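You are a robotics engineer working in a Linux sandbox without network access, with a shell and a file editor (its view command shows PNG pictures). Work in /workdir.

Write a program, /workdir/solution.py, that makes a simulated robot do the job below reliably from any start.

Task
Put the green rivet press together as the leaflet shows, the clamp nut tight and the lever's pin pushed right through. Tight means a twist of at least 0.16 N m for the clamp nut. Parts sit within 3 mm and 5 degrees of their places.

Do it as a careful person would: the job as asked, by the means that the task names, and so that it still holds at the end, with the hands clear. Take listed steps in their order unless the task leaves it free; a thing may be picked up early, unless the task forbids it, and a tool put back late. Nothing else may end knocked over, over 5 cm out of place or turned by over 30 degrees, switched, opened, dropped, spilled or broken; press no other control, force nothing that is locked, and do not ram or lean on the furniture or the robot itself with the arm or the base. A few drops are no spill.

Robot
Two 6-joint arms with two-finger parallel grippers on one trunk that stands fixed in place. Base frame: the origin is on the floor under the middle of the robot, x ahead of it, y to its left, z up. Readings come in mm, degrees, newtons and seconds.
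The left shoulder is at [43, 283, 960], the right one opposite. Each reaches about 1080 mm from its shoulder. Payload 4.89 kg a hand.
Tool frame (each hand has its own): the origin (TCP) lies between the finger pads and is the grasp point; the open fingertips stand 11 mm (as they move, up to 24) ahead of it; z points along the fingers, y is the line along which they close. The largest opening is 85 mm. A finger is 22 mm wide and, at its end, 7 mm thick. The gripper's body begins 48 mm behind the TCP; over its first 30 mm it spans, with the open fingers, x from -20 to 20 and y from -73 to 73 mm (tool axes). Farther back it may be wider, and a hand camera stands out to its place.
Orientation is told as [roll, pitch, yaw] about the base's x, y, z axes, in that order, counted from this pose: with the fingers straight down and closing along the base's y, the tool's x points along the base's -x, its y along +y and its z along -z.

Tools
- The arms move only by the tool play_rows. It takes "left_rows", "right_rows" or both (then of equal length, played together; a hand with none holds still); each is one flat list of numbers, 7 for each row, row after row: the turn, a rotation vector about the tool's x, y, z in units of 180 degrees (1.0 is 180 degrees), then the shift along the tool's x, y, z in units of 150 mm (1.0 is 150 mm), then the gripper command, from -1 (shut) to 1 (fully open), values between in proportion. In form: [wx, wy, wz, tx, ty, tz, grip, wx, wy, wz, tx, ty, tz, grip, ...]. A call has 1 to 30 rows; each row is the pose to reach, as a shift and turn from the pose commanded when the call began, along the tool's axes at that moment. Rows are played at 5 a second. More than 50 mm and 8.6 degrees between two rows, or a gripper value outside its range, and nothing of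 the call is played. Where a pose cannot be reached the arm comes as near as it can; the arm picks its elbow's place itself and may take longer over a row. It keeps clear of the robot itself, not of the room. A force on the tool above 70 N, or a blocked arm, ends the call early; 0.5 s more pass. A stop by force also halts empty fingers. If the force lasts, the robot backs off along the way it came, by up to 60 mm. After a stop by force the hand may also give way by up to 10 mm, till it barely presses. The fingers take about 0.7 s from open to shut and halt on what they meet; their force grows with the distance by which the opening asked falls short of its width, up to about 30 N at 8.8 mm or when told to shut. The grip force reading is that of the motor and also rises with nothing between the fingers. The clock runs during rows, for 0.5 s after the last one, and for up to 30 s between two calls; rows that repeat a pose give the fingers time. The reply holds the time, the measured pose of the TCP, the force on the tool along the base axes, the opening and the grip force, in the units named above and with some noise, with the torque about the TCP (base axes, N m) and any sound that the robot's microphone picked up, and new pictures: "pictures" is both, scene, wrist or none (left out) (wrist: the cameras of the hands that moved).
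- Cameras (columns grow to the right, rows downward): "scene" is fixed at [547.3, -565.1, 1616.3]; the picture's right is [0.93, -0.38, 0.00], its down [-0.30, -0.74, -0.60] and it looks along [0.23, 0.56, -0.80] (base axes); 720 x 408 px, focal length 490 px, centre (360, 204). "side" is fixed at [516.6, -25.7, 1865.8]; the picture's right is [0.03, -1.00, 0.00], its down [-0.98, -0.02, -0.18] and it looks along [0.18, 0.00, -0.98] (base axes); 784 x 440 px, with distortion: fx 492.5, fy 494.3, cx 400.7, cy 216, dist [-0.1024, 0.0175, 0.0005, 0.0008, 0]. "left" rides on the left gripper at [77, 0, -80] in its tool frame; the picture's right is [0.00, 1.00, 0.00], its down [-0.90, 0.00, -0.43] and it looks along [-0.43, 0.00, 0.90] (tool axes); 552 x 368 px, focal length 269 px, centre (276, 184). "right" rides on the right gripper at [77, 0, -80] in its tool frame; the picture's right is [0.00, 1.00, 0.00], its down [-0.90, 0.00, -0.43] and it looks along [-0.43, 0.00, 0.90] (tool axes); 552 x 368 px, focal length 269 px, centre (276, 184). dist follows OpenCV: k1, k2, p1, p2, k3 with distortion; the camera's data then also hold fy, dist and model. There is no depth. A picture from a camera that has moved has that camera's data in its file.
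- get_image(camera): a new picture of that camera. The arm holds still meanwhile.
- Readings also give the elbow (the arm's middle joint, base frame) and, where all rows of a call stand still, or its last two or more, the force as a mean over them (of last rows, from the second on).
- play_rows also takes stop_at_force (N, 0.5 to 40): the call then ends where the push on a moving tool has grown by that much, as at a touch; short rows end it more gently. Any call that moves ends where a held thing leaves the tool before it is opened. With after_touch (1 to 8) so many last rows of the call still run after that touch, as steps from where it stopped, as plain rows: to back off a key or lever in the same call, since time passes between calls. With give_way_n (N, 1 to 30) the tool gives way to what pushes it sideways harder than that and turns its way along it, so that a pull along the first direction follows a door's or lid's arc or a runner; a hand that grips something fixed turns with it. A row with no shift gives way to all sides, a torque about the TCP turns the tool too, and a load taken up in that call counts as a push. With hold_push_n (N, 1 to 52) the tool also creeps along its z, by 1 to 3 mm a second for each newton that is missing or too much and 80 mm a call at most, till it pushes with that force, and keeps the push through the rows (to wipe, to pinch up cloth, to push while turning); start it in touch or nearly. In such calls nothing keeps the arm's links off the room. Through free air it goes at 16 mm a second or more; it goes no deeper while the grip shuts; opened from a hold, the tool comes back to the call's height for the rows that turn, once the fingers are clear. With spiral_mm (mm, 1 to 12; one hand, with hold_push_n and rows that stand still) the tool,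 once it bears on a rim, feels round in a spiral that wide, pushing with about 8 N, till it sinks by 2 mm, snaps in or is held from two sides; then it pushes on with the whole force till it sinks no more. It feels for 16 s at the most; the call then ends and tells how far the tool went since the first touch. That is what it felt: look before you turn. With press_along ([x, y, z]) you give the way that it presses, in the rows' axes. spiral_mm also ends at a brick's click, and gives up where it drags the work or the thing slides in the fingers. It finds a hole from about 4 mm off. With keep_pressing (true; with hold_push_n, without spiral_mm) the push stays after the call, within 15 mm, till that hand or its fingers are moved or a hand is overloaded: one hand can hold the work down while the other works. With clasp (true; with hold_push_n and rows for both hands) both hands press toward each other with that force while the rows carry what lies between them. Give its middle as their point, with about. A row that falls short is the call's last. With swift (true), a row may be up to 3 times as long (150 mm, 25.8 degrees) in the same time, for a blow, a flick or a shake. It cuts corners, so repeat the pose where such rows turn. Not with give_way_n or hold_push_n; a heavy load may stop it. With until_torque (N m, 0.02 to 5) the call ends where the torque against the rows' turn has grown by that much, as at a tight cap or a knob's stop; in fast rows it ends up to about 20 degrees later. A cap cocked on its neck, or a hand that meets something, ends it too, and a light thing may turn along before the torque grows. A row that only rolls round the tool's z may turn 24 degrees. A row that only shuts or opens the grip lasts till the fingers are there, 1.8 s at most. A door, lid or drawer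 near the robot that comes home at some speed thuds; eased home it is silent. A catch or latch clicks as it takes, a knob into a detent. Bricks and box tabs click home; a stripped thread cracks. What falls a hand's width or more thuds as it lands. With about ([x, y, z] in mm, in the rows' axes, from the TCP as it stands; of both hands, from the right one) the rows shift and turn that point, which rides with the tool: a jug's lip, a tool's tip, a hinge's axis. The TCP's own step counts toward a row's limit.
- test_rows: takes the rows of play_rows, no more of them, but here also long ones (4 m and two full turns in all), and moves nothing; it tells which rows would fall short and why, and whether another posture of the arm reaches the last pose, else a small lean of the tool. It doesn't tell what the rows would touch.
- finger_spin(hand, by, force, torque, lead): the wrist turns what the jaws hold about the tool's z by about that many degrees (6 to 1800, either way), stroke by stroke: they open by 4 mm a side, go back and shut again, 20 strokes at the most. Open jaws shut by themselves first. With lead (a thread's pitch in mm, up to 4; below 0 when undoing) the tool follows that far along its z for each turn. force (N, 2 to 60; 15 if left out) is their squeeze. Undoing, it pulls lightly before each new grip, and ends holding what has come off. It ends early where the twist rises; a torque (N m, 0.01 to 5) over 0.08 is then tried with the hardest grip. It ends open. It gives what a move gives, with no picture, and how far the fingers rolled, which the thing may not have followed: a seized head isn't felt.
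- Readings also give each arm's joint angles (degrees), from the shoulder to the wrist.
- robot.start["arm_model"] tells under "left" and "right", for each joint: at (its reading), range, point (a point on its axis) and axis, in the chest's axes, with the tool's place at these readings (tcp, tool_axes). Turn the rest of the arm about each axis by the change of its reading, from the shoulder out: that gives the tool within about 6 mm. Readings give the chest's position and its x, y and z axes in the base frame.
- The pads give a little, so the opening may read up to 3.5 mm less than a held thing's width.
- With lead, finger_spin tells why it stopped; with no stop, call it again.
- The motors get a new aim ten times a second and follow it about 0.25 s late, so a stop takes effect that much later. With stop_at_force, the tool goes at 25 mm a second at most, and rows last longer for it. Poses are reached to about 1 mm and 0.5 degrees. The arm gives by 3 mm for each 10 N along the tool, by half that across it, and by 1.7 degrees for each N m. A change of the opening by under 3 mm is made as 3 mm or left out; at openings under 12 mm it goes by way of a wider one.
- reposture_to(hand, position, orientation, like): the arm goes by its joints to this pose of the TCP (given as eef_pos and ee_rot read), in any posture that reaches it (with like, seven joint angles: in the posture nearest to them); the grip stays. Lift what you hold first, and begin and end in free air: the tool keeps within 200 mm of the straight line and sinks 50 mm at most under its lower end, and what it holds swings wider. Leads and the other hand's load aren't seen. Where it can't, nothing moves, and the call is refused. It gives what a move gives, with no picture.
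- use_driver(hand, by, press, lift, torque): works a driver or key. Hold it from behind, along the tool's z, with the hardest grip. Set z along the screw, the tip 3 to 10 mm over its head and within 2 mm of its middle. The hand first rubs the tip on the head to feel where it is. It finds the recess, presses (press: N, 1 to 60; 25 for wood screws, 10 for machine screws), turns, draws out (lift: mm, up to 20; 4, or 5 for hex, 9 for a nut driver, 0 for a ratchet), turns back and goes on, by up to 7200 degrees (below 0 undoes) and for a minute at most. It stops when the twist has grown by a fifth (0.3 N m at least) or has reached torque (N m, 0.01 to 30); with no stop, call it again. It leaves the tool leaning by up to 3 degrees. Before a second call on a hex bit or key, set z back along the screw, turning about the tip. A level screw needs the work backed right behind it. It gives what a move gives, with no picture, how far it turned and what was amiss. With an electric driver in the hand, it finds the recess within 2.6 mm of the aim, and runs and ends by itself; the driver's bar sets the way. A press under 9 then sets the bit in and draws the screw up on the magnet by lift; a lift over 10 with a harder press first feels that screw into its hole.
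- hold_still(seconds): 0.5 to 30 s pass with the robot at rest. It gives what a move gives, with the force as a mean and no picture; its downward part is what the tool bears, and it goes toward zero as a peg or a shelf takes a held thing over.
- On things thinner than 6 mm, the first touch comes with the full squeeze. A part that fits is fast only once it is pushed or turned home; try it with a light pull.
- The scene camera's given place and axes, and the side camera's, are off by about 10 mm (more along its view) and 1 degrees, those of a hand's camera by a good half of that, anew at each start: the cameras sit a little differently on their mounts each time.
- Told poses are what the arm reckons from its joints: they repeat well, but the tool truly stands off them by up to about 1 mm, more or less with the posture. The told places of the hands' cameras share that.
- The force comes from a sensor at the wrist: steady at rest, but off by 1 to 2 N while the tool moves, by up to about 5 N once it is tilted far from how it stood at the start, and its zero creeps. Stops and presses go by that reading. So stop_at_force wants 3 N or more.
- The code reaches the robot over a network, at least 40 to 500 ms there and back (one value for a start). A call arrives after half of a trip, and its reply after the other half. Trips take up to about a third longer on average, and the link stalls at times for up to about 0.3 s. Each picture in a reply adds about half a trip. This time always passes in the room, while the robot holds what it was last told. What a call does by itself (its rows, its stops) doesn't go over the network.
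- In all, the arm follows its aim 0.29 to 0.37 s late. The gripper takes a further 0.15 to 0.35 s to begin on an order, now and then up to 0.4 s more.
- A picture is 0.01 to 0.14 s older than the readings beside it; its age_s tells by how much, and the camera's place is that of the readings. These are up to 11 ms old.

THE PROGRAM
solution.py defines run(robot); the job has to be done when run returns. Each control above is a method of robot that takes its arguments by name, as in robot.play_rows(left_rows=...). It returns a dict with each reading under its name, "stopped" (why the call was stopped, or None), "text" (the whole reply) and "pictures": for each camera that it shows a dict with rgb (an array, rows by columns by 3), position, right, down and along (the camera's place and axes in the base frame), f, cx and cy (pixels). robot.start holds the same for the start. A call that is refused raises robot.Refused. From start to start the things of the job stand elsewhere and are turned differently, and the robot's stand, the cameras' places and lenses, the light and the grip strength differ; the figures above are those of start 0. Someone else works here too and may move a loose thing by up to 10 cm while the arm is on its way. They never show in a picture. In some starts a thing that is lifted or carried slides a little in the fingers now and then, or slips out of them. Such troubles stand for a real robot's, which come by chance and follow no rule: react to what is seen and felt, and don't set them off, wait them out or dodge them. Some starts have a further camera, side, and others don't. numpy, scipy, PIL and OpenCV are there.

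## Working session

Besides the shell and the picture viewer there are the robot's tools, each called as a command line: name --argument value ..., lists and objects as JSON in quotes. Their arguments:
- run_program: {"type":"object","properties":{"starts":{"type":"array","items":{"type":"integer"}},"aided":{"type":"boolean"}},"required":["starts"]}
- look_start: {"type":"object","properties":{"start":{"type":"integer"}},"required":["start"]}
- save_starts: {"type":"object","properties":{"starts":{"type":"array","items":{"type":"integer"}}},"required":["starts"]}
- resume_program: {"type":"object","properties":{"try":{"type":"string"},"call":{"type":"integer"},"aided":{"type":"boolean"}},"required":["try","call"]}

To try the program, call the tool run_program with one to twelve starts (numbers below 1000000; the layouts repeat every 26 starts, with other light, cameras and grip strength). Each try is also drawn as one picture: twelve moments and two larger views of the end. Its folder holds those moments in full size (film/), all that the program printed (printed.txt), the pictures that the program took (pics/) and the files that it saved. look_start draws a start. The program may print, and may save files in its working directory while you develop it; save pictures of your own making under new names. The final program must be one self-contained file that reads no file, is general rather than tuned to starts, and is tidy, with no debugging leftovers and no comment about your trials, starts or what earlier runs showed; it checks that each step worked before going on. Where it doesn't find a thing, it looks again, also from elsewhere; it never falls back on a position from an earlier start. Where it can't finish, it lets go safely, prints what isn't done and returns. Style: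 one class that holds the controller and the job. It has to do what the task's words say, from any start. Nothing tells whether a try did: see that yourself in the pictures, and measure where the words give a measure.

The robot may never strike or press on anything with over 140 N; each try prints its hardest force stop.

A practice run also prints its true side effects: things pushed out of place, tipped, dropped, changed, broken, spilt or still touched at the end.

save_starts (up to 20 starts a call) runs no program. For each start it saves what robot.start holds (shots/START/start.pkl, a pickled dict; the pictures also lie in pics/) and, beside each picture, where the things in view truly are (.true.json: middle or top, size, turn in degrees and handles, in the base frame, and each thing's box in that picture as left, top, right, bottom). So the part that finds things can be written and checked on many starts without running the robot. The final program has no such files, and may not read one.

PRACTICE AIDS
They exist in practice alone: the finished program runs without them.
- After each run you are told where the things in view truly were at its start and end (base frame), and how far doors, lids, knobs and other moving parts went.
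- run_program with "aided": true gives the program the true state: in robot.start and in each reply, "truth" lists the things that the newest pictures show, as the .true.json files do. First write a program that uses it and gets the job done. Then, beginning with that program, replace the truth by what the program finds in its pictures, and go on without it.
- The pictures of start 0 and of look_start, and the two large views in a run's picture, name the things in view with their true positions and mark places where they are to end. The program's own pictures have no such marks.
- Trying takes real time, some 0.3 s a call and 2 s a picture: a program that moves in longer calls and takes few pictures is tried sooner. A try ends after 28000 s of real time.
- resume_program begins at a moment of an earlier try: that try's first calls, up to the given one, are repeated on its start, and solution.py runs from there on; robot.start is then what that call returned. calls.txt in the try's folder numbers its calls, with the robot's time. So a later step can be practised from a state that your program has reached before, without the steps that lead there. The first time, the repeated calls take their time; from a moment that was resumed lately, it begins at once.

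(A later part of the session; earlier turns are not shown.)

```bash
cd /workdir; sed -n 1,190p src/2_motion.py; cat tools/dev.py; cat tools/build.sh
```

```text
class RivetPress:
    """The controller and the job. A step that goes wrong raises RuntimeError and is then tried afresh."""

    def __init__(self, robot):
        start = robot.start
        self.robot, self.reply = robot, start
        self.troubles = RuntimeError, ValueError, robot.Refused
        self.shoulder = {hand: np.add(start['chest position'], start['arm_model'][hand]['point'][0])
                         for hand in HANDS}
        self.parking = {hand: self.shoulder[hand] + [460, 0, 100] for hand in HANDS}
        self.aim = {hand: self.tool(hand) for hand in HANDS}
        self.opening = dict.fromkeys(HANDS, WIDE)
        self.held = {}
        self.mount = {hand: invert(self.tool(hand)) @ camera_pose(start['pictures'][hand]) for hand in HANDS}
        self.mount_error = {hand: np.eye(4) for hand in HANDS}
        self.bench_colour = {}
        self.bench = None
        self.views = []
        self.where = {}
        self.last_seen = {}
        self.handled = set()
        self.mishaps = Counter()
        self.failures = Counter()
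        self.done = set()

    # ------------------------------------------------------------ moving

    def tool(self, hand):
        roll, pitch, yaw = self.reply[hand + '_ee_rot']
        return shift(self.reply[hand + '_eef_pos']) @ turn('z', yaw) @ turn('y', pitch) @ turn('x', roll) @ attitude(0)

    def gap(self, hand):
        return self.reply[hand + '_finger_gap']

    def posture(self, hand, pose):
        """How far the arm is stretched and its wrist rolled at a pose, and where its wrist joints then are."""
        wrist = apply(pose, (0, 0, -242))
        arm, side = wrist - self.shoulder[hand], np.sign(self.shoulder[hand][1])
        heading = bearing(arm) + side * np.degrees(np.arcsin(134.3 / length(arm[:2])))
        ahead, aside = turn('z', heading)[:3, :2].T
        link = unit(np.cross(pose[:3, 2], aside))
        bend = arm - 100 * link
        roll = bearing([-pose[:3, 0] @ link, pose[:3, 1] @ link])
        return SimpleNamespace(stretch=np.hypot(bend @ ahead, bend[2]), roll=roll, yaw=heading - roll,
                               joints=wrist + [0 * link, -100 * link, 127 * side * aside - 100 * link])

    def within_reach(self, hand, pose):
        """The pose, drawn toward the shoulder as far as the arm's length demands."""
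        inward = unit((self.shoulder[hand] - pose[:3, 3]) * [1, 1, 0])
        return shift(1.1 * inward * max(0, self.posture(hand, pose).stretch - LONGEST_STRETCH)) @ pose

    def route(self, hand, start, end, pace=35, twirl=7):
        """Poses from one to another in even steps; the wrist turns the way that its joint allows."""
        ends = []
        for pose in (start, end):
            tilt, near = swing([0, 0, -1], pose[:3, 2]), self.posture(hand, pose).yaw
            yaw = bearing(-(spin(-tilt) @ pose)[:3, 0])
            ends.append(np.array([*pose[:3, 3], *tilt, near + wrap(yaw - near)]))
        change = ends[1] - ends[0]
        count = int(max(length(change[:3]) / pace, (length(change[3:6]) + abs(change[6])) / twirl)) + 1
        return [shift(at[:3]) @ spin(at[3:6]) @ attitude(at[6]) for at in np.linspace(*ends, count + 1)[1:]]

    def follow(self, hand, poses, **options):
        """Plays poses as rows and tells whether they ran to their end."""
        while poses:
            steps = [invert(self.aim[hand]) @ pose for pose in poses[:30]]
            steps = list(takewhile(lambda step: length(spin_of(step)) < 160, steps))
            rows = [float(value) for step in steps
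                    for value in (*spin_of(step) / 180, *step[:3, 3] / 150, 2 * self.opening[hand] / WIDE - 1)]
            self.reply = self.robot.play_rows(**{hand + '_rows': rows}, **options)
            strayed = self.reply['stopped'] or 'hold_push_n' in options
            self.aim[hand] = self.tool(hand) if strayed else poses[len(steps) - 1]
            if hand in self.held:
                self.where[self.held[hand].name] = self.tool(hand) @ invert(self.held[hand].grip)
            if self.reply['stopped']:
                return False
            poses = poses[len(steps):]
        return True

    def move(self, hand, goal, pace=35, twirl=7, **options):
        return self.follow(hand, self.route(hand, self.aim[hand], goal, pace, twirl) + [goal], **options)

    def move_by(self, hand, offset, **options):
        return self.move(hand, shift(offset) @ self.aim[hand], **options)

    def set_fingers(self, hand, opening):
        self.opening[hand] = min(opening, WIDE)
        self.follow(hand, [self.aim[hand]] * 3)

    def settle(self, hand, goal):
        """Moves a short way through free air and makes up for any sag or drift."""
        for _ in range(3):
            self.move(hand, goal, pace=15)
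            miss = invert(goal) @ self.tool(hand)
            if length(miss[:3, 3]) < 0.8 and length(spin_of(miss)) < 0.5:
                return
            self.aim[hand] = self.tool(hand)
        if length(miss[:3, 3]) > 3:
            raise RuntimeError(f'the {hand} hand does not get to where it should')

    def travel(self, hand, goal):
        """Goes to a pose over all that is in the way, no higher than needed."""
        start, cloud, ways = self.aim[hand], self.obstacles(hand), []
        gap = round(self.held[hand].width if hand in self.held else self.opening[hand])

        def room(poses):
            return min(self.clearance(hand, pose, gap, cloud, self.held.get(hand)) for pose in poses)

        for height in max(start[2, 3], goal[2, 3]) + np.arange(0, 260, 20):
            corners = [start] + [shift(0, 0, height - end[2, 3]) @ end for end in (start, goal)] + [goal]
            up, across, down = ([self.within_reach(hand, pose) for pose in self.route(hand, *leg, pace=25)]
                                for leg in zip(corners, corners[1:]))
            ways.append((min(room(across), 15 * room(up[2:] + down), 18), up + across + down))
            if ways[-1][0] >= 18:
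                break
        margin, poses = max(ways, key=lambda way: way[0])
        if margin < 1:
            raise RuntimeError(f'there is no free way for the {hand} hand')
        if not self.follow(hand, poses):
            raise RuntimeError(f'the {hand} hand was stopped on its way')
        self.settle(hand, goal)

    def park(self, hand, *work):
        """Takes a hand out of the way of the other and of its work; a loaded one stays over the bench."""
        spot, side = self.parking[hand], np.sign(self.shoulder[hand][1])
        if hand in self.held:
            busy = max(side * pose[1, 3] for pose in (self.aim[self.other(hand)], *work))
            spot = self.bench.outline[:, 0].min() + 140, side * np.clip(busy + 300, 355, 560), self.bench.high + 200
        if length(self.aim[hand][:3, 3] - spot) > 10:
            self.travel(hand, shift(spot) @ attitude(0))

    def other(self, hand):
        return HANDS[1 - HANDS.index(hand)]

    def free_hands(self):
        return [hand for hand in HANDS if hand not in self.held]


# ======== development hooks (not part of the final program)
import sys, pickle, time, traceback, os
np.set_printoptions(precision=1, suppress=True, linewidth=200)

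LAY=False
def true_poses(truth):
    out={}
    for t in truth or []:
        n=t['name'].split()[-1]; out[n]=t
    return out

_print=print
def print(*a,**k):
    with open('log.txt','a') as f: _print(*a,file=f)
    t=' '.join(map(str,a))
    if any(w in t for w in('END','Not done')): _print(t[:200])

class Proxy:
    def __init__(s,r,n=0): s.r=r; s.n=n; s.start=r.start; s.Refused=r.Refused; s.truth={}; s.raw=None
    def __getattr__(s,k):
        f=getattr(s.r,k)
        def g(**kw):
            s.n+=1; rep=f(**kw)
            if s.n>1200: raise KeyError('dev cap')
            if k=='get_image': s.truth=true_poses(rep.get('truth')); s.raw=rep['pictures'][kw['camera']]
            else:
                if rep['stopped'] and 'as much as was asked' not in rep['stopped']: print('      STOP',s.n,rep['stopped'][:150])
                for line in rep['text'].split(chr(10)):
                    if any(w in line.lower() for w in('sound','heard','microphone','thud','click','crack')): print('      SOUND',s.n,line[:150])
            return rep
        return g

class Dev(RivetPress):
    def say(s,*a): print(f'[{s.robot.n} {s.reply["time_s"]:.0f}s]',*a,flush=True)
    def err(s,n,pose):
        t=s.robot.truth.get(n)
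        if t is None: return ''
        e=apply(pose,SHAPES[n].middle)-t['centre']
        return f"err {e} true {t['centre']} yaw {t['yaw']:.0f} tilt {t['tilt']}"
    def look(s,hand):
        v=super().look(hand); v.n=s.robot.n; v.truth=s.robot.truth
        raw=dict(s.robot.raw); raw['rgb']=cv2.imencode('.jpg',raw['rgb'],[1,97,cv2.IMWRITE_JPEG_SAMPLING_FACTOR,cv2.IMWRITE_JPEG_SAMPLING_FACTOR_444])[1]
        pickle.dump(dict(pic=raw,hand=hand,tools=v.tools,gaps=v.gaps,truth=s.robot.truth,where=dict(s.where),mount=s.mount,mount_error=s.mount_error,bench=s.bench,bench_colour=s.bench_colour,held={h:vars(l).copy() for h,l in s.held.items()},done=list(s.done)),open(f'view{v.n:04d}.pkl','wb'))
        return v
    def anchored_look(s,hand):
        v=super().anchored_look(hand); s.say('    anchor',hand,v.offset); return v
    def find(s,name,views,fallen=False):
        t=time.time(); f=super().find(name,views,fallen); m=apply(f.pose,SHAPES[name].middle)
        tr=[v.truth[name] for v in views if name in v.truth]
        s.say(f'  {"refind" if name in s.last_seen else "find"} {name} {m} up {f.pose[2,2]:.1f} views {len(views)} col {f.colour:.2f} sup {f.support:.2f}',f'err {m-tr[-1]["centre"]}' if tr else '',f'{time.time()-t:.0f}s'); return f
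    def polish(s,name,views,g,**k):
        f=super().polish(name,views,g,**k)
        if sys._getframe(1).f_code.co_name=='pick': s.say(f'    polish {name} col {f.colour:.2f} sup {f.support:.2f} roll {f.pose[2,1]:.2f}',s.err(name,f.pose))
        return f
    def plan(s,name,pose,hands,*a):
        t=time.time(); p=super().plan(name,pose,hands,*a)
        if sys._getframe(1).f_code.co_name!='bring_near': return p
        if p:
            a=pose@p.reach; b=p.goal@p.grip; d=lambda T:f'yaw {bearing(T[:3,1])-90:.0f} lean {np.degrees(np.arcsin(T[:3,2]@np.cross(T[:3,1],[0,0,1]))):.0f}'
            s.say(f'  plan {name} {p.hand} cost {p.cost:.1f} open {p.opening} w {p.width} pick {a[:3,3]} {d(a)} -> {b[:3,3]} {d(b)} {time.time()-t:.0f}s')
        else: s.say(f'  plan {name} none {time.time()-t:.0f}s')
        return p
    def refine(s,*a,**k):
        s.lastfit=super().refine(*a,**k); return s.lastfit
    def check_hold(s,hand,views,**k):
        g=s.held[hand].trusted; p=super().check_hold(hand,views,**k); n=s.held[hand].name; m=SHAPES[n].middle
        d=apply(invert(s.held[hand].grip),m)-apply(invert(g),m)
        sup=s.refine(n,p,views,[.01]*6,reaches=(1.5,)).support
        s.say(f'    hold {n} gap {s.gap(hand)} F {s.reply[hand+"_grip_force"]} shift {d} turn {spin_of(invert(s.held[hand].grip)@g)} sup {sup:.2f}','DOUBT'*bool(s.held[hand].doubtful),s.err(n,p)); return p
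    def watch(s,*hands):
        v=super().watch(*hands)
        if 'head' in s.done:
            r=invert(s.where['base'])@s.where['head']; s.say(f'    head {r[:3,3]} {spin_of(r)} sup {s.lastfit.support:.2f}',s.err('head',s.where['head']))
        return v
    def correct(s,hand,pose):
        a=s.aim[hand]; r=super().correct(hand,pose); s.say(f'    correct {s.held[hand].name} {r:.2f}',s.aim[hand][:3,3]-a[:3,3],spin_of(s.aim[hand]@invert(a))); return r
    def insert(s,hand,*h,**k):
        n=s.robot.n; p=s.tool(hand); name=s.held[hand].name; w=s.places(name)[1]; s.pushing=(hand,p,w); s.pecks=[]
        try: return super().insert(hand,*h,**k)
        finally: s.pushing=None; s.say(f'  push {name}','PECKS'*(len(s.pecks)>1),' '.join(s.pecks),s.reply[hand+'_ft_force'])
    def is_pinned(s,hand):
        p=s.tool(hand); r=super().is_pinned(hand); s.say('  pinned',r,s.tool(hand)[:3,3]-p[:3,3],s.reply[hand+'_ft_force']); return r
    def roll_upright(s):
        p=s.where['lever']; s.say('  ROLL',np.degrees(np.arctan2(p[2,1],p[2,2]))); super().roll_upright()
    def relay(s,name,hands):
        t=time.time(); p=super().relay(name,hands)
        if not p: s.say(f'  RELAY {name} none {time.time()-t:.0f}s'); return p
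        a=s.where[name]@p.reach; b=p.goal@p.grip; d=lambda T:f'yaw {bearing(T[:3,1])-90:.0f} lean {np.degrees(np.arcsin(T[:3,2]@np.cross(T[:3,1],[0,0,1]))):.0f}'
        s.say(f'  RELAY {name} {p.hand} cost {p.cost:.1f} open {p.opening} w {p.width} pick {a[:3,3]} {d(a)} -> {b[:3,3]} {d(b)} {time.time()-t:.0f}s'); return p
    def settle(s,hand,goal):
        try: super().settle(hand,goal)
        except RuntimeError: s.say('  SHORT',goal[:3,3],s.tool(hand)[:3,3],s.reply['text'][:300].replace(chr(10),' | ')); raise
    def look_across(s,hand,name):
        t=time.time(); super().look_across(hand,name); s.say('  ACROSS',name,s.reply[hand+'_eef_pos'],s.reply[hand+'_ee_rot'],f'{time.time()-t:.0f}s')
    def drive_home(s,hand):
        g=s.places('pin')[0][0]; s.homing=(hand,g); r=super().drive_home(hand); s.homing=None; return r
    def lose(s,name): s.say('  LOSE',name,s.err(name,s.where[name])); super().lose(name)
    def fits(s,*a,**k):
        r=super().fits(*a,**k); s.lastbest=r[0]; return r
    def follow(s,hand,poses,**o):
        p=s.tool(hand); r=super().follow(hand,poses,**o)
        if getattr(s,'pushing',None) and s.pushing[0]==hand and o.get('stop_at_force') and len(poses)>1 and sys._getframe(2).f_code.co_name=='move_by': _,q,w=s.pushing; s.pecks.append(f'{(s.tool(hand)[:3,3]-q[:3,3]+w)@unit(w):.1f}')
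        if getattr(s,'homing',None) and o.get('stop_at_force',0)>=20: s.say('  home',r,apply(invert(s.homing[1])@s.tool(hand),(-11,0,fingertip(0))),s.reply[hand+'_ft_force'])
        if 'until_torque' in o and not r: s.say('  torque stop',s.reply[hand+'_eef_pos'],s.reply[hand+'_ee_rot'],s.reply[hand+'_wrist_torque'])
        return r
    def twist(s,hand):
        t=super().twist(hand); s.tw.append(t); return t
    def nip_up(s,hand,yaw):
        s.tw=[]; r=super().nip_up(hand,yaw); s.say('  nip',r,' '.join(f'{t*100:.0f}' for t in s.tw)); return r
    def sits(s,name,views,goal,least=0):
        r=super().sits(name,views,goal,least); f=s.lastbest; m=SHAPES[name].middle
        s.say(f'  sits {name} {r} {apply(f.pose,m)-apply(goal,m)} sup {f.support:.2f} col {f.colour:.2f} views {len(views)} worth {f.worth:.2f} least {least:.2f}',s.err(name,f.pose)); return r
    def find_base(s):
        super().find_base(); s.say('base',s.where['base'][:3,3],f"{bearing(s.where['base'][:3,0]):.2f}")
    def lay(s,name):
        rng=np.random.default_rng(int(abs(s.where[name][0,3])*100)); ways=[r for r,h in FALLS[name] if abs(r[2,2])<.3 and not h]
        for resting in [ways[rng.integers(len(ways))]]+[rest(180)[0]]*(name in('guard','nut')):
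            takings={}
            for _ in range(25):
                yaw=rng.uniform(0,360); spots=s.free_spots(name,resting,yaw,(rng.uniform(680,900),rng.uniform(-250,350))); stop=s.on_bench(name,resting,spots[0],yaw)
                p=s.plan(name,s.where[name],s.free_hands(),np.array([stop@turn('z',a) for a in range(0,360,30 if name in ROUND else 360)]),takings)
                if p:
                    if s.pick(p): s.set_down(p.hand,p.goal); s.say('  LAID',name,stop[:3,3],stop[:3,2]); break
                    takings={}
                    if name not in s.where: s.locate(name,s.look_at(s.last_seen[name]))
        s.lose(name)
    def fit(s,name):
        laid=vars(s).setdefault('laid',set())
        if LAY and name not in laid and (name not in('guard','nut') or (name=='nut')==(s.where['base'][0,3]>815)): laid.add(name); s.lay(name)
        super().fit(name)
    def hang_lever(s):
        laid=vars(s).setdefault('laid',set())
        if LAY and 'lever' not in laid:
            laid.add('lever'); resting=rest(12 if s.where['base'][0,3]>815 else -11,-1.1)[0]
            for spot in s.free_spots('lever',resting,-90,(700,-100)):
                p=s.plan('lever',s.where['lever'],s.free_hands(),np.array([s.on_bench('lever',resting,spot,-90)]))
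                if p and s.pick(p): s.set_down(p.hand,p.goal); s.say('  LAID lever',spot); s.lose('lever'); break
                if 'lever' not in s.where: break
        super().hang_lever()
    def dump(s): pickle.dump({k:v for k,v in vars(s).items() if k not in('robot','reply','troubles','views')},open(f'state{s.robot.n:04d}.pkl','wb'))
    def recover(s): super().recover(); s.dump()
    def attempt(s,title,step):
        s.follow('left',[s.aim['left']]) if s.where else None
        s.dump()
        s.say('STEP','fit' if title in SEATS else '',title,f'cpu {time.process_time():.0f}')
        def logged():
            try: step()
            except Exception as e: s.say('TROUBLE',repr(e)[:150],[f.name for f in traceback.extract_tb(e.__traceback__)][-4:]); raise
        return super().attempt(title,logged)

def run(robot):
    if RESUME:
        b=Dev.__new__(Dev); vars(b).update(pickle.loads(RESUME)); b.robot=Proxy(robot,RESUME_AT); b.reply=robot.start; b.troubles=RuntimeError,ValueError,robot.Refused; b.views=[]; vars(b).setdefault('failures',Counter()); b.parking={h:b.shoulder[h]+[460,0,100] for h in HANDS}; b.aim={h:b.tool(h) for h in HANDS} if b.aim is None else b.aim
    else: b=Dev(Proxy(robot))
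    with suppress(KeyError): b.run()
    b.say('END',f'cpu {time.process_time():.0f}')
#!/bin/bash
# build.sh final | dev [state.pkl]
cd /workdir
cat src/1_*.py src/2_*.py src/3_*.py src/4_*.py src/5_*.py > solution.py
if [ "$1" = dev ]; then
  cat tools/dev.py >> solution.py
  if [ -n "$2" ]; then python -c "
import sys,re,base64,zlib
print('import base64,zlib; RESUME=zlib.decompress(base64.b64decode(%r)); RESUME_AT=%d'%(base64.b64encode(zlib.compress(open('$2','rb').read())).decode(),int(re.findall(r'state(\d+)','$2')[0])))" >> solution.py
  else echo "RESUME=None" >> solution.py; fi
fi
python -c "import solution" && wc -l solution.py
```

```bash
cd /workdir; sed -n 1,282p src/5_job.py; sed -n 345,441p src/5_job.py
```

```text
    # ------------------------------------------------------------ handling

    def anchored_look(self, hand):
        """A picture whose camera is set right by the base in it, as the arm stands a little off its told pose."""
        view, base = self.look(hand), self.where['base']
        fit = self.refine('base', base, [view], (0.6, 0.6, 0.6, 0.01, 0.01, 0.01), reaches=(4, 2.5, 1.5, 1.5))
        offset = base[:3, 3] - fit.pose[:3, 3]
        if fit.support > 0.35 or length(offset) < 1:
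            view.offset = offset
        return view

    def watch(self, *hands):
        """Pictures of the press by these hands; they also tell how the head stands in its play on the column."""
        views, base = [self.anchored_look(hand) for hand in hands], self.where['base']
        if 'head' in self.done:
            yaws = spin_of(invert(base) @ self.where['head'])[2], -1.5, 0, 1.5
            fits = [self.refine('head', base @ SEATS['head'].pose @ turn('z', yaw) @ turn('y', 0.4), views,
                                (0.5, 0.6, 0.4, 0.2, 0.4, 1.5), base) for yaw in yaws]
            fit = max(fits, key=lambda fit: fit.support)
            self.where['head'] = fit.pose if fit.support > 0.4 else self.where['head']
        return views

    def holds(self, hand):
        return hand in self.held and abs(self.gap(hand) - self.held[hand].width + 0.7) < 3

    def aligned(self, pose, goal):
        """A round thing's pose, laid on the goal's axis with the least turn."""
        pose = spin(swing(pose[:3, 2], goal[:3, 2])) @ pose
        return shift(goal[:3, 3] - pose[:3, 3]) @ pose

    def apart(self, name, pose, other):
        """The farthest that any point of a thing moves from one pose to another."""
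        return length(apply(pose, SHAPES[name].corners) - apply(other, SHAPES[name].corners)).max()

    def mishap(self, name, text):
        """Counts a failure to take a part, so that the next try goes differently, and gives the error to raise."""
        self.mishaps[name] += 1
        return RuntimeError(text)

    def pick(self, plan):
        """Takes a thing as planned, watching it on the way down; False if the plan no longer suits."""
        hand, name = plan.hand, plan.name
        self.park(self.other(hand), self.where[name], plan.goal)
        self.opening[hand] = plan.opening
        self.travel(hand, shift(0, 0, 55) @ self.where[name] @ plan.reach)
        for above, below in ((55, 22), (22, 0)):
            before, views = self.where[name], [self.look(hand)]
            unmoved = self.fits(name, views, [before], (1, 1, 0.3, 0.2, 0.2, 1))[0]
            fit = max(self.polish(name, views, [before]), unmoved, key=lambda fit: fit.support)
            if fit.support < 0.7 and (fit.worth < FAINTEST or fit.colour < 0.12):
                self.lose(name)
                self.move_by(hand, (0, 0, 40), pace=10)
                return False
            self.where[name] = pose = self.aligned(before, fit.pose) if name in ROUND else fit.pose
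            if (self.apart(name, before, pose) > 10 or abs((pose @ plan.reach)[2, 1]) > 0.1
                    or self.taking(hand, plan, pose, self.obstacles(without=name))[0] == np.inf):
                return False
            self.settle(hand, shift(0, 0, above) @ pose @ plan.reach)
            self.move(hand, shift(0, 0, below) @ pose @ plan.reach, pace=4, stop_at_force=5)
            if self.tool(hand)[2, 3] - (pose @ plan.reach)[2, 3] > below + 2.5:
                self.lose(name)
                raise self.mishap(name, f'the fingers met something on the way to the {name}')
        self.set_fingers(hand, 0)
        plan.origin = self.where[name] @ plan.reach @ invert(plan.grip)
        plan.trusted, plan.doubtful, plan.outside = plan.grip, False, None
        self.held[hand] = plan
        self.handled.add(name)
        if not self.holds(hand):
            raise self.mishap(name, f'the fingers missed the {name}')
        self.move_by(hand, (0, 0, 20), pace=4)
        self.move_by(hand, (0, 0, 25), pace=10)
        self.check_hold(hand, [self.look(hand)])
        return True

    def check_hold(self, hand, views):
        """Measures the pose of what a hand holds. The first of the pictures is that hand's own.

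        The part is taken to have slid or tilted between the pads only if that fits the pictures clearly better."""
        load = self.held[hand]
        name, alone = load.name, len(views) == 1
        if not self.holds(hand):
            raise RuntimeError(f'the {name} has slipped out')
        if name == 'pin' and load.width == 18 and self.gap(hand) < 17:
            load.width, load.trusted = 16, turn('z', 30) @ load.trusted
        tool = shift(views[0].offset) @ views[0].tools[hand]
        pose, give = tool @ invert(load.trusted), 1 if name == 'lever' else 0.15
        fit = self.refine(name, pose, views, (1, 0.5, 0.7, 0.15, give, give), tool)
        if fit.support < 0.75 or (name == 'lever' and not alone):
            pads, plane = apply(tool, (0, 0, fingertip(load.width) - 6)), tool[:3, [0, 2]].T
            tilted = [about(pads, spin(tool[:3, 1] * angle)) @ pose for angle in (0, -3, 3, -7, 7, -14, 14, -24, 24)]
            tilted += [self.scan(name, views, guess, plane)[0] for guess in tilted]
            for guesses, tilt in ((self.scan(name, views, pose, plane), give), (tilted, 3)):
                rival = self.fits(name, views, guesses, (3, 0.5, 3, 0.15, tilt, give), tool)[0]
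                vague = alone or (SHAPES[name].ribbed and guesses is tilted)
                fit = rival if rival.support > fit.support + (0.27 if vague else 0.12) else fit
        if name == 'lever' and not alone and load.outside is None:
            slid = self.scan(name, views[1:], fit.pose, fit.pose[:3, [0, 2]].T * [[0.5], [0.2]])[0]
            fit = self.refine(name, slid, views, (0.5, 0.5, 0.5, 0.15, 0.5, 0.5), tool, reaches=(2.5, 1.5, 1.5))
        if fit.support < 0.33 and not (alone and load.outside is None):
            raise RuntimeError(f'the {name} does not sit right in the hand')
        load.grip, self.where[name] = invert(fit.pose) @ tool, fit.pose
        load.doubtful = alone and (load.doubtful or fit.support < 0.33 or self.apart(name, pose, fit.pose) > 2.5)
        load.trusted = load.trusted if alone else load.grip
        return fit.pose

    def let_go(self, hand):
        self.set_fingers(hand, max(self.held.pop(hand).width, self.gap(hand)) + 9)

    def lower(self, hand, depth):
        """Lowers a load till it bears on something, lets go and lifts the hand."""
        self.move_by(hand, (0, 0, -depth), pace=2, stop_at_force=4)
        self.let_go(hand)
        self.move_by(hand, (0, 0, 50), pace=10)

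    def set_down(self, hand, goal):
        """Sets what a hand holds on the bench."""
        load = self.held[hand]
        self.park(self.other(hand), goal)
        self.travel(hand, shift(0, 0, 55) @ goal @ load.trusted)
        self.move_by(hand, (0, 0, -45), pace=5, stop_at_force=5)
        self.lower(hand, 16)
        self.where[load.name] = goal

    def roll_upright(self):
        """Rolls the lever under the shut fingertips till its bar stands on edge, as the jaws need it."""
        pose, cloud, up = self.where['lever'], self.obstacles(without='lever'), np.array([0, 0, 40])
        aside, ways = np.cross([0, 0, HANDLE], pose[:3, 0]) * np.arctan2(pose[2, 1], pose[2, 2]), []
        for hand, along, flip in product(self.free_hands(), (140, 168, 196), (0, 180)):
            top = apply(pose, (along, 0, 0)) + (0, 0, HANDLE + fingertip(0))
            start, end = (shift(top + share * aside) @ attitude(bearing(aside) + flip) for share in (-0.5, 1.5))
            ways.append((max(self.bother(hand, tool, up, (0, 0), cloud) for tool in (start, end)), hand, start))
        bother, hand, start = min(ways, key=lambda way: way[0])
        if bother == np.inf:
            raise RuntimeError('the lever lies on its side where no hand can roll it')
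        self.park(self.other(hand))
        self.opening[hand] = 0
        self.travel(hand, shift(up) @ start)
        if not self.move(hand, shift(0, 0, -5) @ start, pace=2, stop_at_force=3):
            self.move_by(hand, 2 * aside, pace=2, hold_push_n=5)
        self.move_by(hand, up, pace=8)
        self.lose('lever')

    def bring_near(self, name, hands):
        """A plan by which one of the hands takes a part to its place; if need be the part is shifted first."""
        for _ in range(6):
            for part in PLAINEST_FIRST:
                if part not in self.where:
                    self.locate(part, self.look_at(self.last_seen[part]))
            if name == 'lever' and abs(self.where[name][2, 1]) > 0.26:
                self.roll_upright()
                continue
            plan = self.plan(name, self.where[name], hands)
            if plan:
                return plan
            plan = self.relay(name, hands) or self.make_room(name)
            if not plan:
                self.lose(name)
                raise RuntimeError(f'no hand can take the {name} from where it lies')
            if self.pick(plan):
                self.set_down(plan.hand, plan.goal)
        raise self.mishap(name, f'the {name} does not come within reach')

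    def fetch(self, name, hands=HANDS):
        """Gets a part into one of the hands, gripped as its place needs it, and tells into which."""
        for _ in range(6):
            for hand, load in list(self.held.items()):
                if not load.final:
                    self.set_down(hand, load.goal)
                elif load.name == name:
                    return hand
            self.pick(self.bring_near(name, hands))
        raise self.mishap(name, f'the {name} could not be taken')

    def present(self, hand):
        """Carries a part to just before its place; higher, if it is in doubt how it sits in the hand."""
        load = self.held[hand]
        (goals, way_out), cloud = self.places(load.name), self.obstacles(without=load.name)
        bother, goal = self.best_goal(hand, load.trusted, load.width, goals, way_out, cloud, {})
        if bother == np.inf:
            raise RuntimeError(f'the {load.name} sits too badly in the hand')
        doubt = load.doubtful * min(30, self.apart(load.name, invert(load.grip), invert(load.trusted)))
        self.travel(hand, shift(way_out + (0, 0, doubt)) @ goal @ load.trusted)

    def correct(self, hand, pose):
        """Moves a part seen at a pose to just before its place and tells how far off it was."""
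        load = self.held[hand]
        goals, way_out = self.places(load.name)
        goal = shift(way_out) @ (self.aligned(pose, goals[0]) if load.name in ROUND else goals[0])
        load.home = apply(goal @ invert(pose), self.tool(hand)[:3, 3]) - way_out
        self.move(hand, goal @ invert(pose) @ self.aim[hand], pace=3, twirl=2)
        return self.apart(load.name, pose, goal)

    def line_up(self, hand, *helpers):
        """Sets a part right before its place; False if that takes a second camera."""
        for _ in range(4):
            pose = self.check_hold(hand, self.watch(hand, *helpers))
            if self.held[hand].doubtful or self.correct(hand, pose) < 1.2:
                break
        return not self.held[hand].doubtful

    def way_home(self, hand):
        """The way that a lined-up part has still to go."""
        return self.held[hand].home - self.tool(hand)[:3, 3]

    def insert(self, hand, *helpers, forces=(5, 5), beyond=3, short=6):
        """Moves a lined-up part into its place and sees that it has got there, or falls only so far short.

        Where it meets a rim it backs off and tries a little aside. Once the pin is in the fork, it is the lever
        that is moved aside instead. A shallow seat is told only by feeling it lower than its rim."""
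        load, lined_up = self.held[hand], dict(self.aim)
        place, inward, force = SEATS[load.name], -unit(self.places(load.name)[1]), forces[0]
        searches = {side: list(place.search @ self.where[place.parent][:3, :3].T) for side in HANDS}
        load.outside, rim = self.aim[hand], place.depth if place.depth > short else -np.inf
        while True:
            self.move_by(hand, inward * (self.way_home(hand) @ inward + beyond), pace=1.5, stop_at_force=force)
            left = self.way_home(hand) @ inward
            if left < min(short, rim - 1.8) or not self.holds(hand):
                break
            rim = max(rim, left) if left < short else rim
            mover = self.other(hand) if load.name == 'pin' and left < place.depth - 5 else hand
            if not searches[mover]:
                raise RuntimeError(f'the {load.name} does not go in')
            self.move_by(hand, -inward * (6 if load.name == 'pin' else 4), pace=3)
            self.aim[hand] = self.tool(hand)
            advance = (self.aim[mover] - lined_up[mover])[:3, 3] @ inward * inward
            self.move(mover, shift(advance + searches[mover].pop(0)) @ lined_up[mover], pace=1.5, stop_at_force=8)
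            force = min(force + 2, forces[1])
        pose = self.check_hold(hand, self.watch(hand, *helpers))
        if length((pose - self.places(load.name)[0][0])[:3, 3]) > 1.25 * short:
            raise RuntimeError(f'the {load.name} has shifted in the fingers')

    def sits(self, name, views, goal, least=0):
        """Tells whether a part is seen in its place. If it is seen close by, its pose is noted as well."""
        fit = self.fits(name, views, [goal], (1, 1, 1.5, 1, 1, 1.5))[0]
        if fit.worth < max(least, FAINTEST):
            return False
        self.where[name] = fit.pose
        return length(apply(fit.pose, SHAPES[name].middle) - apply(goal, SHAPES[name].middle)) < 2.5

    def inspect(self, name):
        """Tells whether pictures from several sides show a part in its place rather than fallen near it."""
        goal = self.places(name)[0][0]
        views = [view for veer in (-50, 20, 90) for view in self.look_at(apply(goal, SHAPES[name].middle), veer, 15)]
        rival = self.find(name, views, fallen=True)
        elsewhere = self.apart(name, rival.pose, self.aligned(rival.pose, goal)) > 3
        return self.sits(name, views, goal, 0.75 * rival.worth * elsewhere)

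    # ------------------------------------------------------------ the steps

    def fit(self, name):
        """Takes a part, sets it in its place and sees that it sits there."""
        middle = apply(self.places(name)[0][0], SHAPES[name].middle)
        if name not in self.where and length((self.last_seen[name] - middle)[:2]) < 50 and self.inspect(name):
            return
        if name == 'ram' and name in self.handled and not self.inspect('spring'):
            self.done.remove('spring')
            self.lose('spring')
            self.empty_hands()
            raise RuntimeError('the spring is out of its place')
        hand = self.fetch(name)
        helper = self.other(hand)
        self.park(helper)
        self.present(hand)
        if name != 'spring' and self.line_up(hand):
            self.insert(hand)
        else:
            self.look_across(helper, name)
            self.line_up(hand, helper)
            self.insert(hand, helper)
            self.park(helper)
        self.let_go(hand)
        self.move_by(hand, (0, 0, 35), pace=8)
        seated = self.sits(name, self.watch(hand), self.places(name)[0][0])
        if (name == 'spring' or not seated) and not self.inspect(name):
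            self.lose(name)
            raise RuntimeError(f'the {name} does not sit in its place')

    def twist(self, hand):
        """The torque with which something resists the hand's clockwise turn."""
        return self.reply[hand + '_wrist_torque'][2]

        self.set_fingers(hand, 0)
        self.move_by(hand, way() + 16 * outward, pace=4, stop_at_force=10)
        for force in (20, 30, 40):
            free = self.move_by(hand, (way() @ outward - 12) * outward, pace=2, stop_at_force=force)
            home = not free and way() @ outward > -2
            self.move_by(hand, (way() @ outward + 16) * outward, pace=2)
            if home:
                break
        self.opening[hand] = 30
        self.move_by(hand, (0, 0, 25), pace=8)
        return home

    def straighten(self, holder, watcher):
        """Leads the head by the lever to the middle of its play, and lowers the lever onto the ram."""
        base = self.where['base']
        for _ in range(4):
            lever = invert(base) @ self.check_hold(holder, self.watch(holder, watcher))
            pivot, yaw = lever[:3, 3], bearing(lever[:3, 0])
            if abs(pivot[1] + BACKLASH) < 0.5 and abs(yaw) < 0.4:
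                break
            change = shift(0, -pivot[1] - BACKLASH, 0) @ about(pivot, turn('z', -yaw))
            self.move(holder, base @ change @ invert(base) @ self.aim[holder], pace=1, stop_at_force=12)
        change = about(pivot, turn('y', LEVER_DROOP - 0.7 + np.degrees(lever[2, 0])))
        self.move(holder, base @ change @ invert(base) @ self.aim[holder], pace=2, stop_at_force=6)

    def is_pinned(self, holder):
        """Tells by a light pull whether the pin holds the lever."""
        hung = self.aim[holder]
        loose = self.move_by(holder, 8 * unit(self.places('lever')[1]), pace=1, stop_at_force=7)
        self.move(holder, hung, pace=2, stop_at_force=8)
        return not loose

    def hang_lever(self):
        """One hand holds the lever in the fork while the other pushes the pin through."""
        handle = apply(self.places('lever')[0][0], (200, 0, 0))
        holder, pusher = sorted(HANDS, key=lambda hand: length(handle - self.shoulder[hand]) - length(
            self.where['base'][:3, 3] - self.shoulder[hand]))
        if not self.held:
            self.bring_near('lever', [holder])
        self.fetch('pin', [pusher])
        self.fetch('lever', [holder])
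        self.park(pusher)
        self.present(holder)
        self.look_across(pusher, 'lever')
        self.line_up(holder, pusher)
        self.insert(holder, forces=(3, 3), beyond=0)
        across = unit(self.places('pin')[1])
        self.move_by(holder, np.cross(across, np.cross(self.way_home(holder), across)), pace=2, stop_at_force=8)
        self.present(pusher)
        self.line_up(pusher, holder)
        if not self.holds(holder):
            raise RuntimeError('the lever has slipped out')
        self.insert(pusher, forces=(10, 14), beyond=2, short=11)
        self.move_by(pusher, 3 * across, pace=2)
        if not self.is_pinned(holder):
            raise RuntimeError('the pin has missed the hole in the lever')
        self.done.add('lever')
        if self.drive_home(pusher):
            self.done.add('pin')
        elif not self.is_pinned(holder):
            self.done.remove('lever')
            self.lose('pin')
            raise RuntimeError('the pin has come out')
        with suppress(*self.troubles):
            self.straighten(holder, pusher)
        self.let_go(holder)
        self.move_by(holder, (0, 0, 40), pace=8)
        resting = self.where['base'] @ shift(63, 0, 142) @ turn('y', LEVER_DROOP)
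        if self.sits('lever', self.watch(holder, pusher), resting):
            self.done.add('straightening')

    # ------------------------------------------------------------ the whole job

    def recover(self):
        """After a step has gone wrong: draws back what was on its way in, notes what has slipped, lifts the hands."""
        self.aim = {hand: self.tool(hand) for hand in HANDS}
        for hand, load in sorted(self.held.items(), key=lambda item: item[1].name != 'pin'):
            if not self.holds(hand):
                self.lose(load.name)
                self.let_go(hand)
            elif load.outside is not None:
                self.move(hand, load.outside, pace=4, stop_at_force=30 if load.name == 'pin' else 12)
                load.outside, load.doubtful = None, True
        for hand in HANDS:
            self.move(hand, self.within_reach(hand, shift(0, 0, 40) @ self.aim[hand]), pace=8, stop_at_force=15)

    def empty_hands(self):
        """Puts what the hands hold back where it lay or, failing that, on whatever is beneath."""
        for hand, load in list(self.held.items()):
            with suppress(*self.troubles):
                self.set_down(hand, load.origin)
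            if hand in self.held:
                self.aim[hand] = self.tool(hand)
                self.lower(hand, self.holds(hand) * (self.aim[hand][2, 3] - self.bench.high))
                self.lose(load.name)

    def attempt(self, title, step):
```

View /workdir/runs/052_start75/film.png

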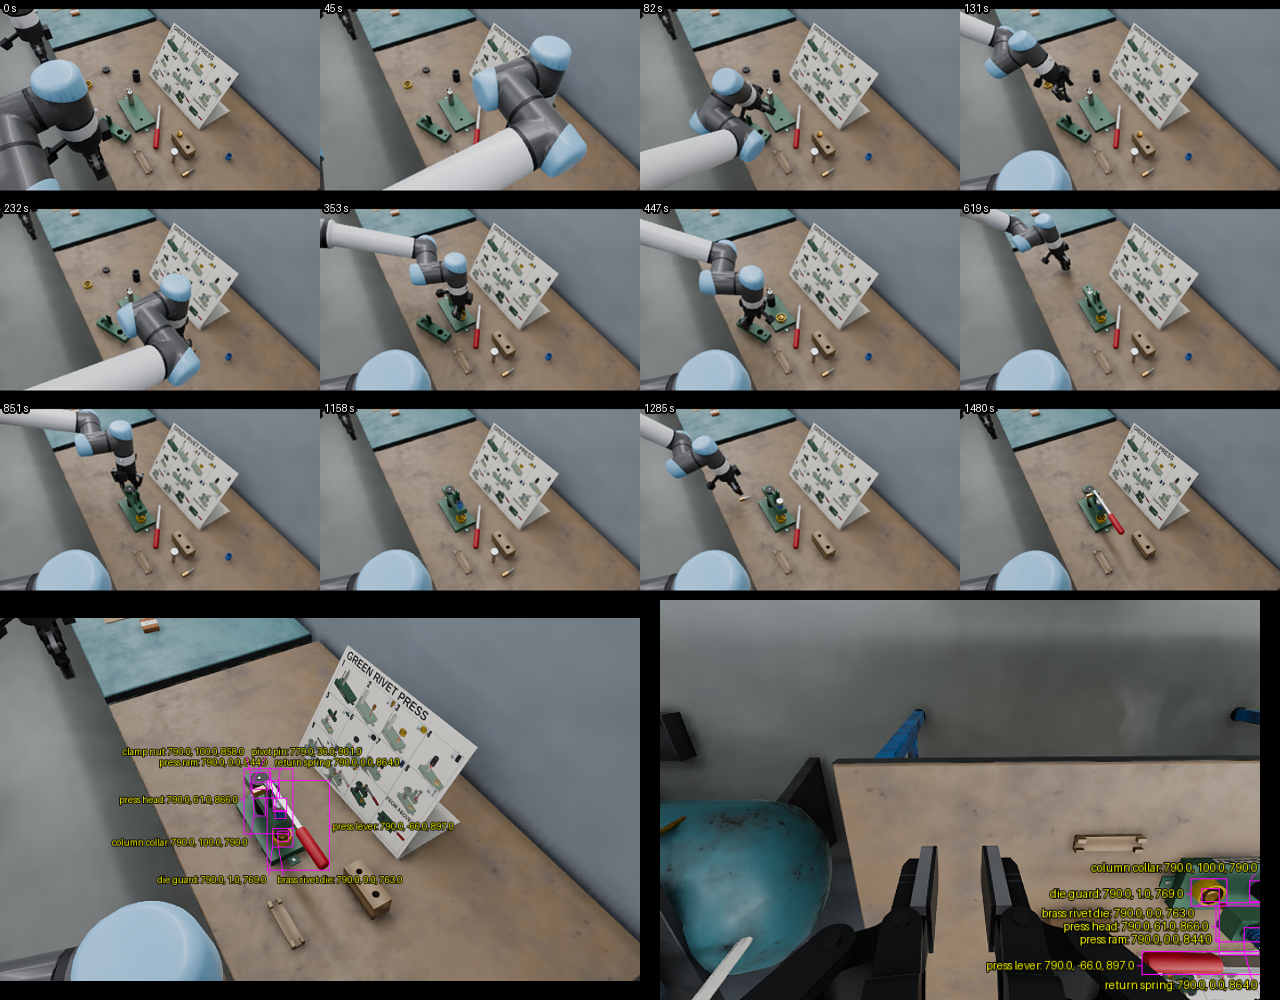

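```bash
cd /workdir; cat tools/pics.py; a=$(awk '$4=="get_image" && $2>430 && $2<600{printf "%d ",$1+1}' runs/052_start75/calls.txt); echo $a; python tools/pics.py 052_start75 /tmp/m75.png 4 $a; awk '$2>1330{printf "%s:%s:%s ",$1,$2,substr($4,1,1)}' runs/052_start82/calls.txt; a=$(awk '$4=="get_image" && $2>1330 {printf "%d ",$1+1}' runs/052_start82/calls.txt | cut -d' ' -f1-16); python tools/pics.py 052_start82 /tmp/m82.png 4 $a
```

```text
"""pics.py RUN out cols name... : montage of a run's pictures (turned upright)"""
import sys,cv2,numpy as np,glob
run,out,cols=sys.argv[1],sys.argv[2],int(sys.argv[3]); ims=[]
for n in sys.argv[4:]:
    f=glob.glob(f'/workdir/runs/{run}/pics/{int(n):03d}_*.png')[0]; im=np.ascontiguousarray(cv2.imread(f)[::-1,::-1]); im=(255*(im/255.)**.8).astype(np.uint8)
    cv2.putText(im,f.split('/')[-1],(5,20),0,.6,(0,255,255),2); ims.append(im)
while len(ims)%cols: ims.append(0*ims[0])
cv2.imwrite(out,np.vstack([np.hstack(ims[i:i+cols]) for i in range(0,len(ims),cols)]))
155 159 163 169 178 181 184 187 195 200 202 204 210 213
520:1332.2:p 521:1333.4:p 522:1339.5:p 523:1340.8:p 524:1342.1:p 525:1342.2:g 526:1344.4:p 527:1345.7:p 528:1348.5:p 529:1348.7:g 530:1350.8:p 531:1353.0:p 532:1354.9:p 533:1357.1:p 534:1358.8:p 535:1359.0:g 536:1362.0:p 537:1363.8:p 538:1366.5:p 539:1369.2:p 540:1370.9:p 541:1372.2:p 542:1377.2:p 543:1378.6:p 544:1378.8:g 545:1394.9:p 546:1396.1:p 547:1396.3:g 548:1428.1:p 549:1429.3:p 550:1434.9:p 551:1438.9:p 552:1441.2:p 553:1444.5:p 554:1445.8:p 555:1447.0:p 556:1447.2:g 557:1463.2:p 558:1464.4:p 559:1464.6:g 560:1496.7:p 561:1497.9:p 562:1498.1:g 563:1500.2:p 564:1501.5:p 565:1504.3:p 566:1504.5:g 567:1506.7:p 568:1508.9:p 569:1511.0:p 570:1513.2:p 571:1514.9:p 572:1515.1:g 573:1520.0:p 574:1521.2:p 575:1522.5:p 576:1522.8:g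 577:1528.9:p 578:1530.2:p 579:1531.4:p 580:1531.6:g 581:1531.9:g 582:1535.4:p 583:1535.5:g 584:1535.8:g 585:1539.4:p 586:1541.5:p 587:1542.9:p 588:1544.3:p 589:1549.2:p 590:1549.4:g 591:1551.7:p 592:1555.7:p 593:1556.9:p 594:1557.1:g 595:1557.3:g 596:1560.4:p 597:1560.5:g 598:1560.8:g 599:1562.4:p 600:1566.3:p 601:1567.7:p 602:1569.2:p 603:1574.1:p 604:1574.3:g 605:1576.0:p 606:1577.9:p 607:1579.2:p 608:1581.0:p 609:1583.3:p 610:1585.1:p 611:1587.0:p 612:1590.7:p 613:1593.5:p 614:1595.4:p 615:1595.6:g 616:1595.9:g 617:1599.7:p 618:1599.8:g 619:1600.1:g 620:1603.3:p 621:1603.4:g 622:1603.7:g 623:1607.8:p 624:1609.7:p 625:1611.9:p 626:1612.1:g 627:1612.4:g 628:1619.1:p 629:1620.3:p 630:1621.6:p 631:1627.1:p 632:1628.4:p 633:1629.6:p 634:1630.9:p Traceback (most recent call last):
  File "/workdir/tools/pics.py", line 5, in <module>
    f=glob.glob(f'/workdir/runs/{run}/pics/{int(n):03d}_*.png')[0]; im=np.ascontiguousarray(cv2.imread(f)[::-1,::-1]); im=(255*(im/255.)**.8).astype(np.uint8)
      ~~~~~~~~~~~~~~~~~~~~~~~~~~~~~~~~~~~~~~~~~~~~~~~~~~~~~~~~~^^^
IndexError: list index out of range
Traceback (most recent call last):
  File "/workdir/tools/pics.py", line 5, in <module>
    f=glob.glob(f'/workdir/runs/{run}/pics/{int(n):03d}_*.png')[0]; im=np.ascontiguousarray(cv2.imread(f)[::-1,::-1]); im=(255*(im/255.)**.8).astype(np.uint8)
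      ~~~~~~~~~~~~~~~~~~~~~~~~~~~~~~~~~~~~~~~~~~~~~~~~~~~~~~~~~^^^
IndexError: list index out of range
```

View /tmp/m75.png

```text
The path /tmp/m75.png does not exist. Please provide a valid path.
```

View /tmp/m82.png

```text
The path /tmp/m82.png does not exist. Please provide a valid path.
```

```bash
cd /workdir; ls runs/052_start75/pics | grep png | sed -n 38,52p | tr '\n' ' '; echo; ls runs/052_start82/pics | grep png | grep '^5[2-6]' | tr '\n' ' '; echo; awk '$1>176 && $1<215{printf "%s:%s:%s ",$1,$2,substr($4,1,1)}' runs/052_start75/calls.txt
a=$(ls runs/052_start75/pics | grep png | cut -c1-3 | awk '$1>=176 && $1<=212' | head -9); python tools/pics.py 052_start75 /tmp/m75.png 3 $a
a=$(ls runs/052_start82/pics | grep png | cut -c1-3 | awk '$1>=524' | head -6); python tools/pics.py 052_start82 /tmp/m82.png 3 $a
```

```text
160_left.png 165_left.png 172_left.png 176_left.png 182_left.png 185_left.png 190_left.png 194_left.png 200_left.png 210_left.png 214_left.png 218_left.png 221_left.png 229_left.png 235_left.png 
524_right.png 527_right.png 531_right.png 535_right.png 542_right.png 560_left.png 563_left.png 
177:490.5:g 178:499.6:p 179:501.0:p 180:501.4:g 181:525.6:p 182:527.0:p 183:527.4:g 184:529.3:p 185:532.4:p 186:532.8:g 187:534.8:p 188:536.2:p 189:537.6:p 190:540.1:p 191:542.4:p 192:544.8:p 193:546.6:p 194:547.0:g 195:554.5:p 196:557.4:p 197:558.8:p 198:560.2:p 199:560.6:g 200:563.3:p 201:563.7:g 202:566.3:p 203:566.7:g 204:569.4:p 205:575.1:p 206:576.7:p 207:578.1:p 208:583.7:p 209:584.1:g 210:587.5:p 211:589.8:p 212:590.1:g 213:599.8:p 214:601.2:p 
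```

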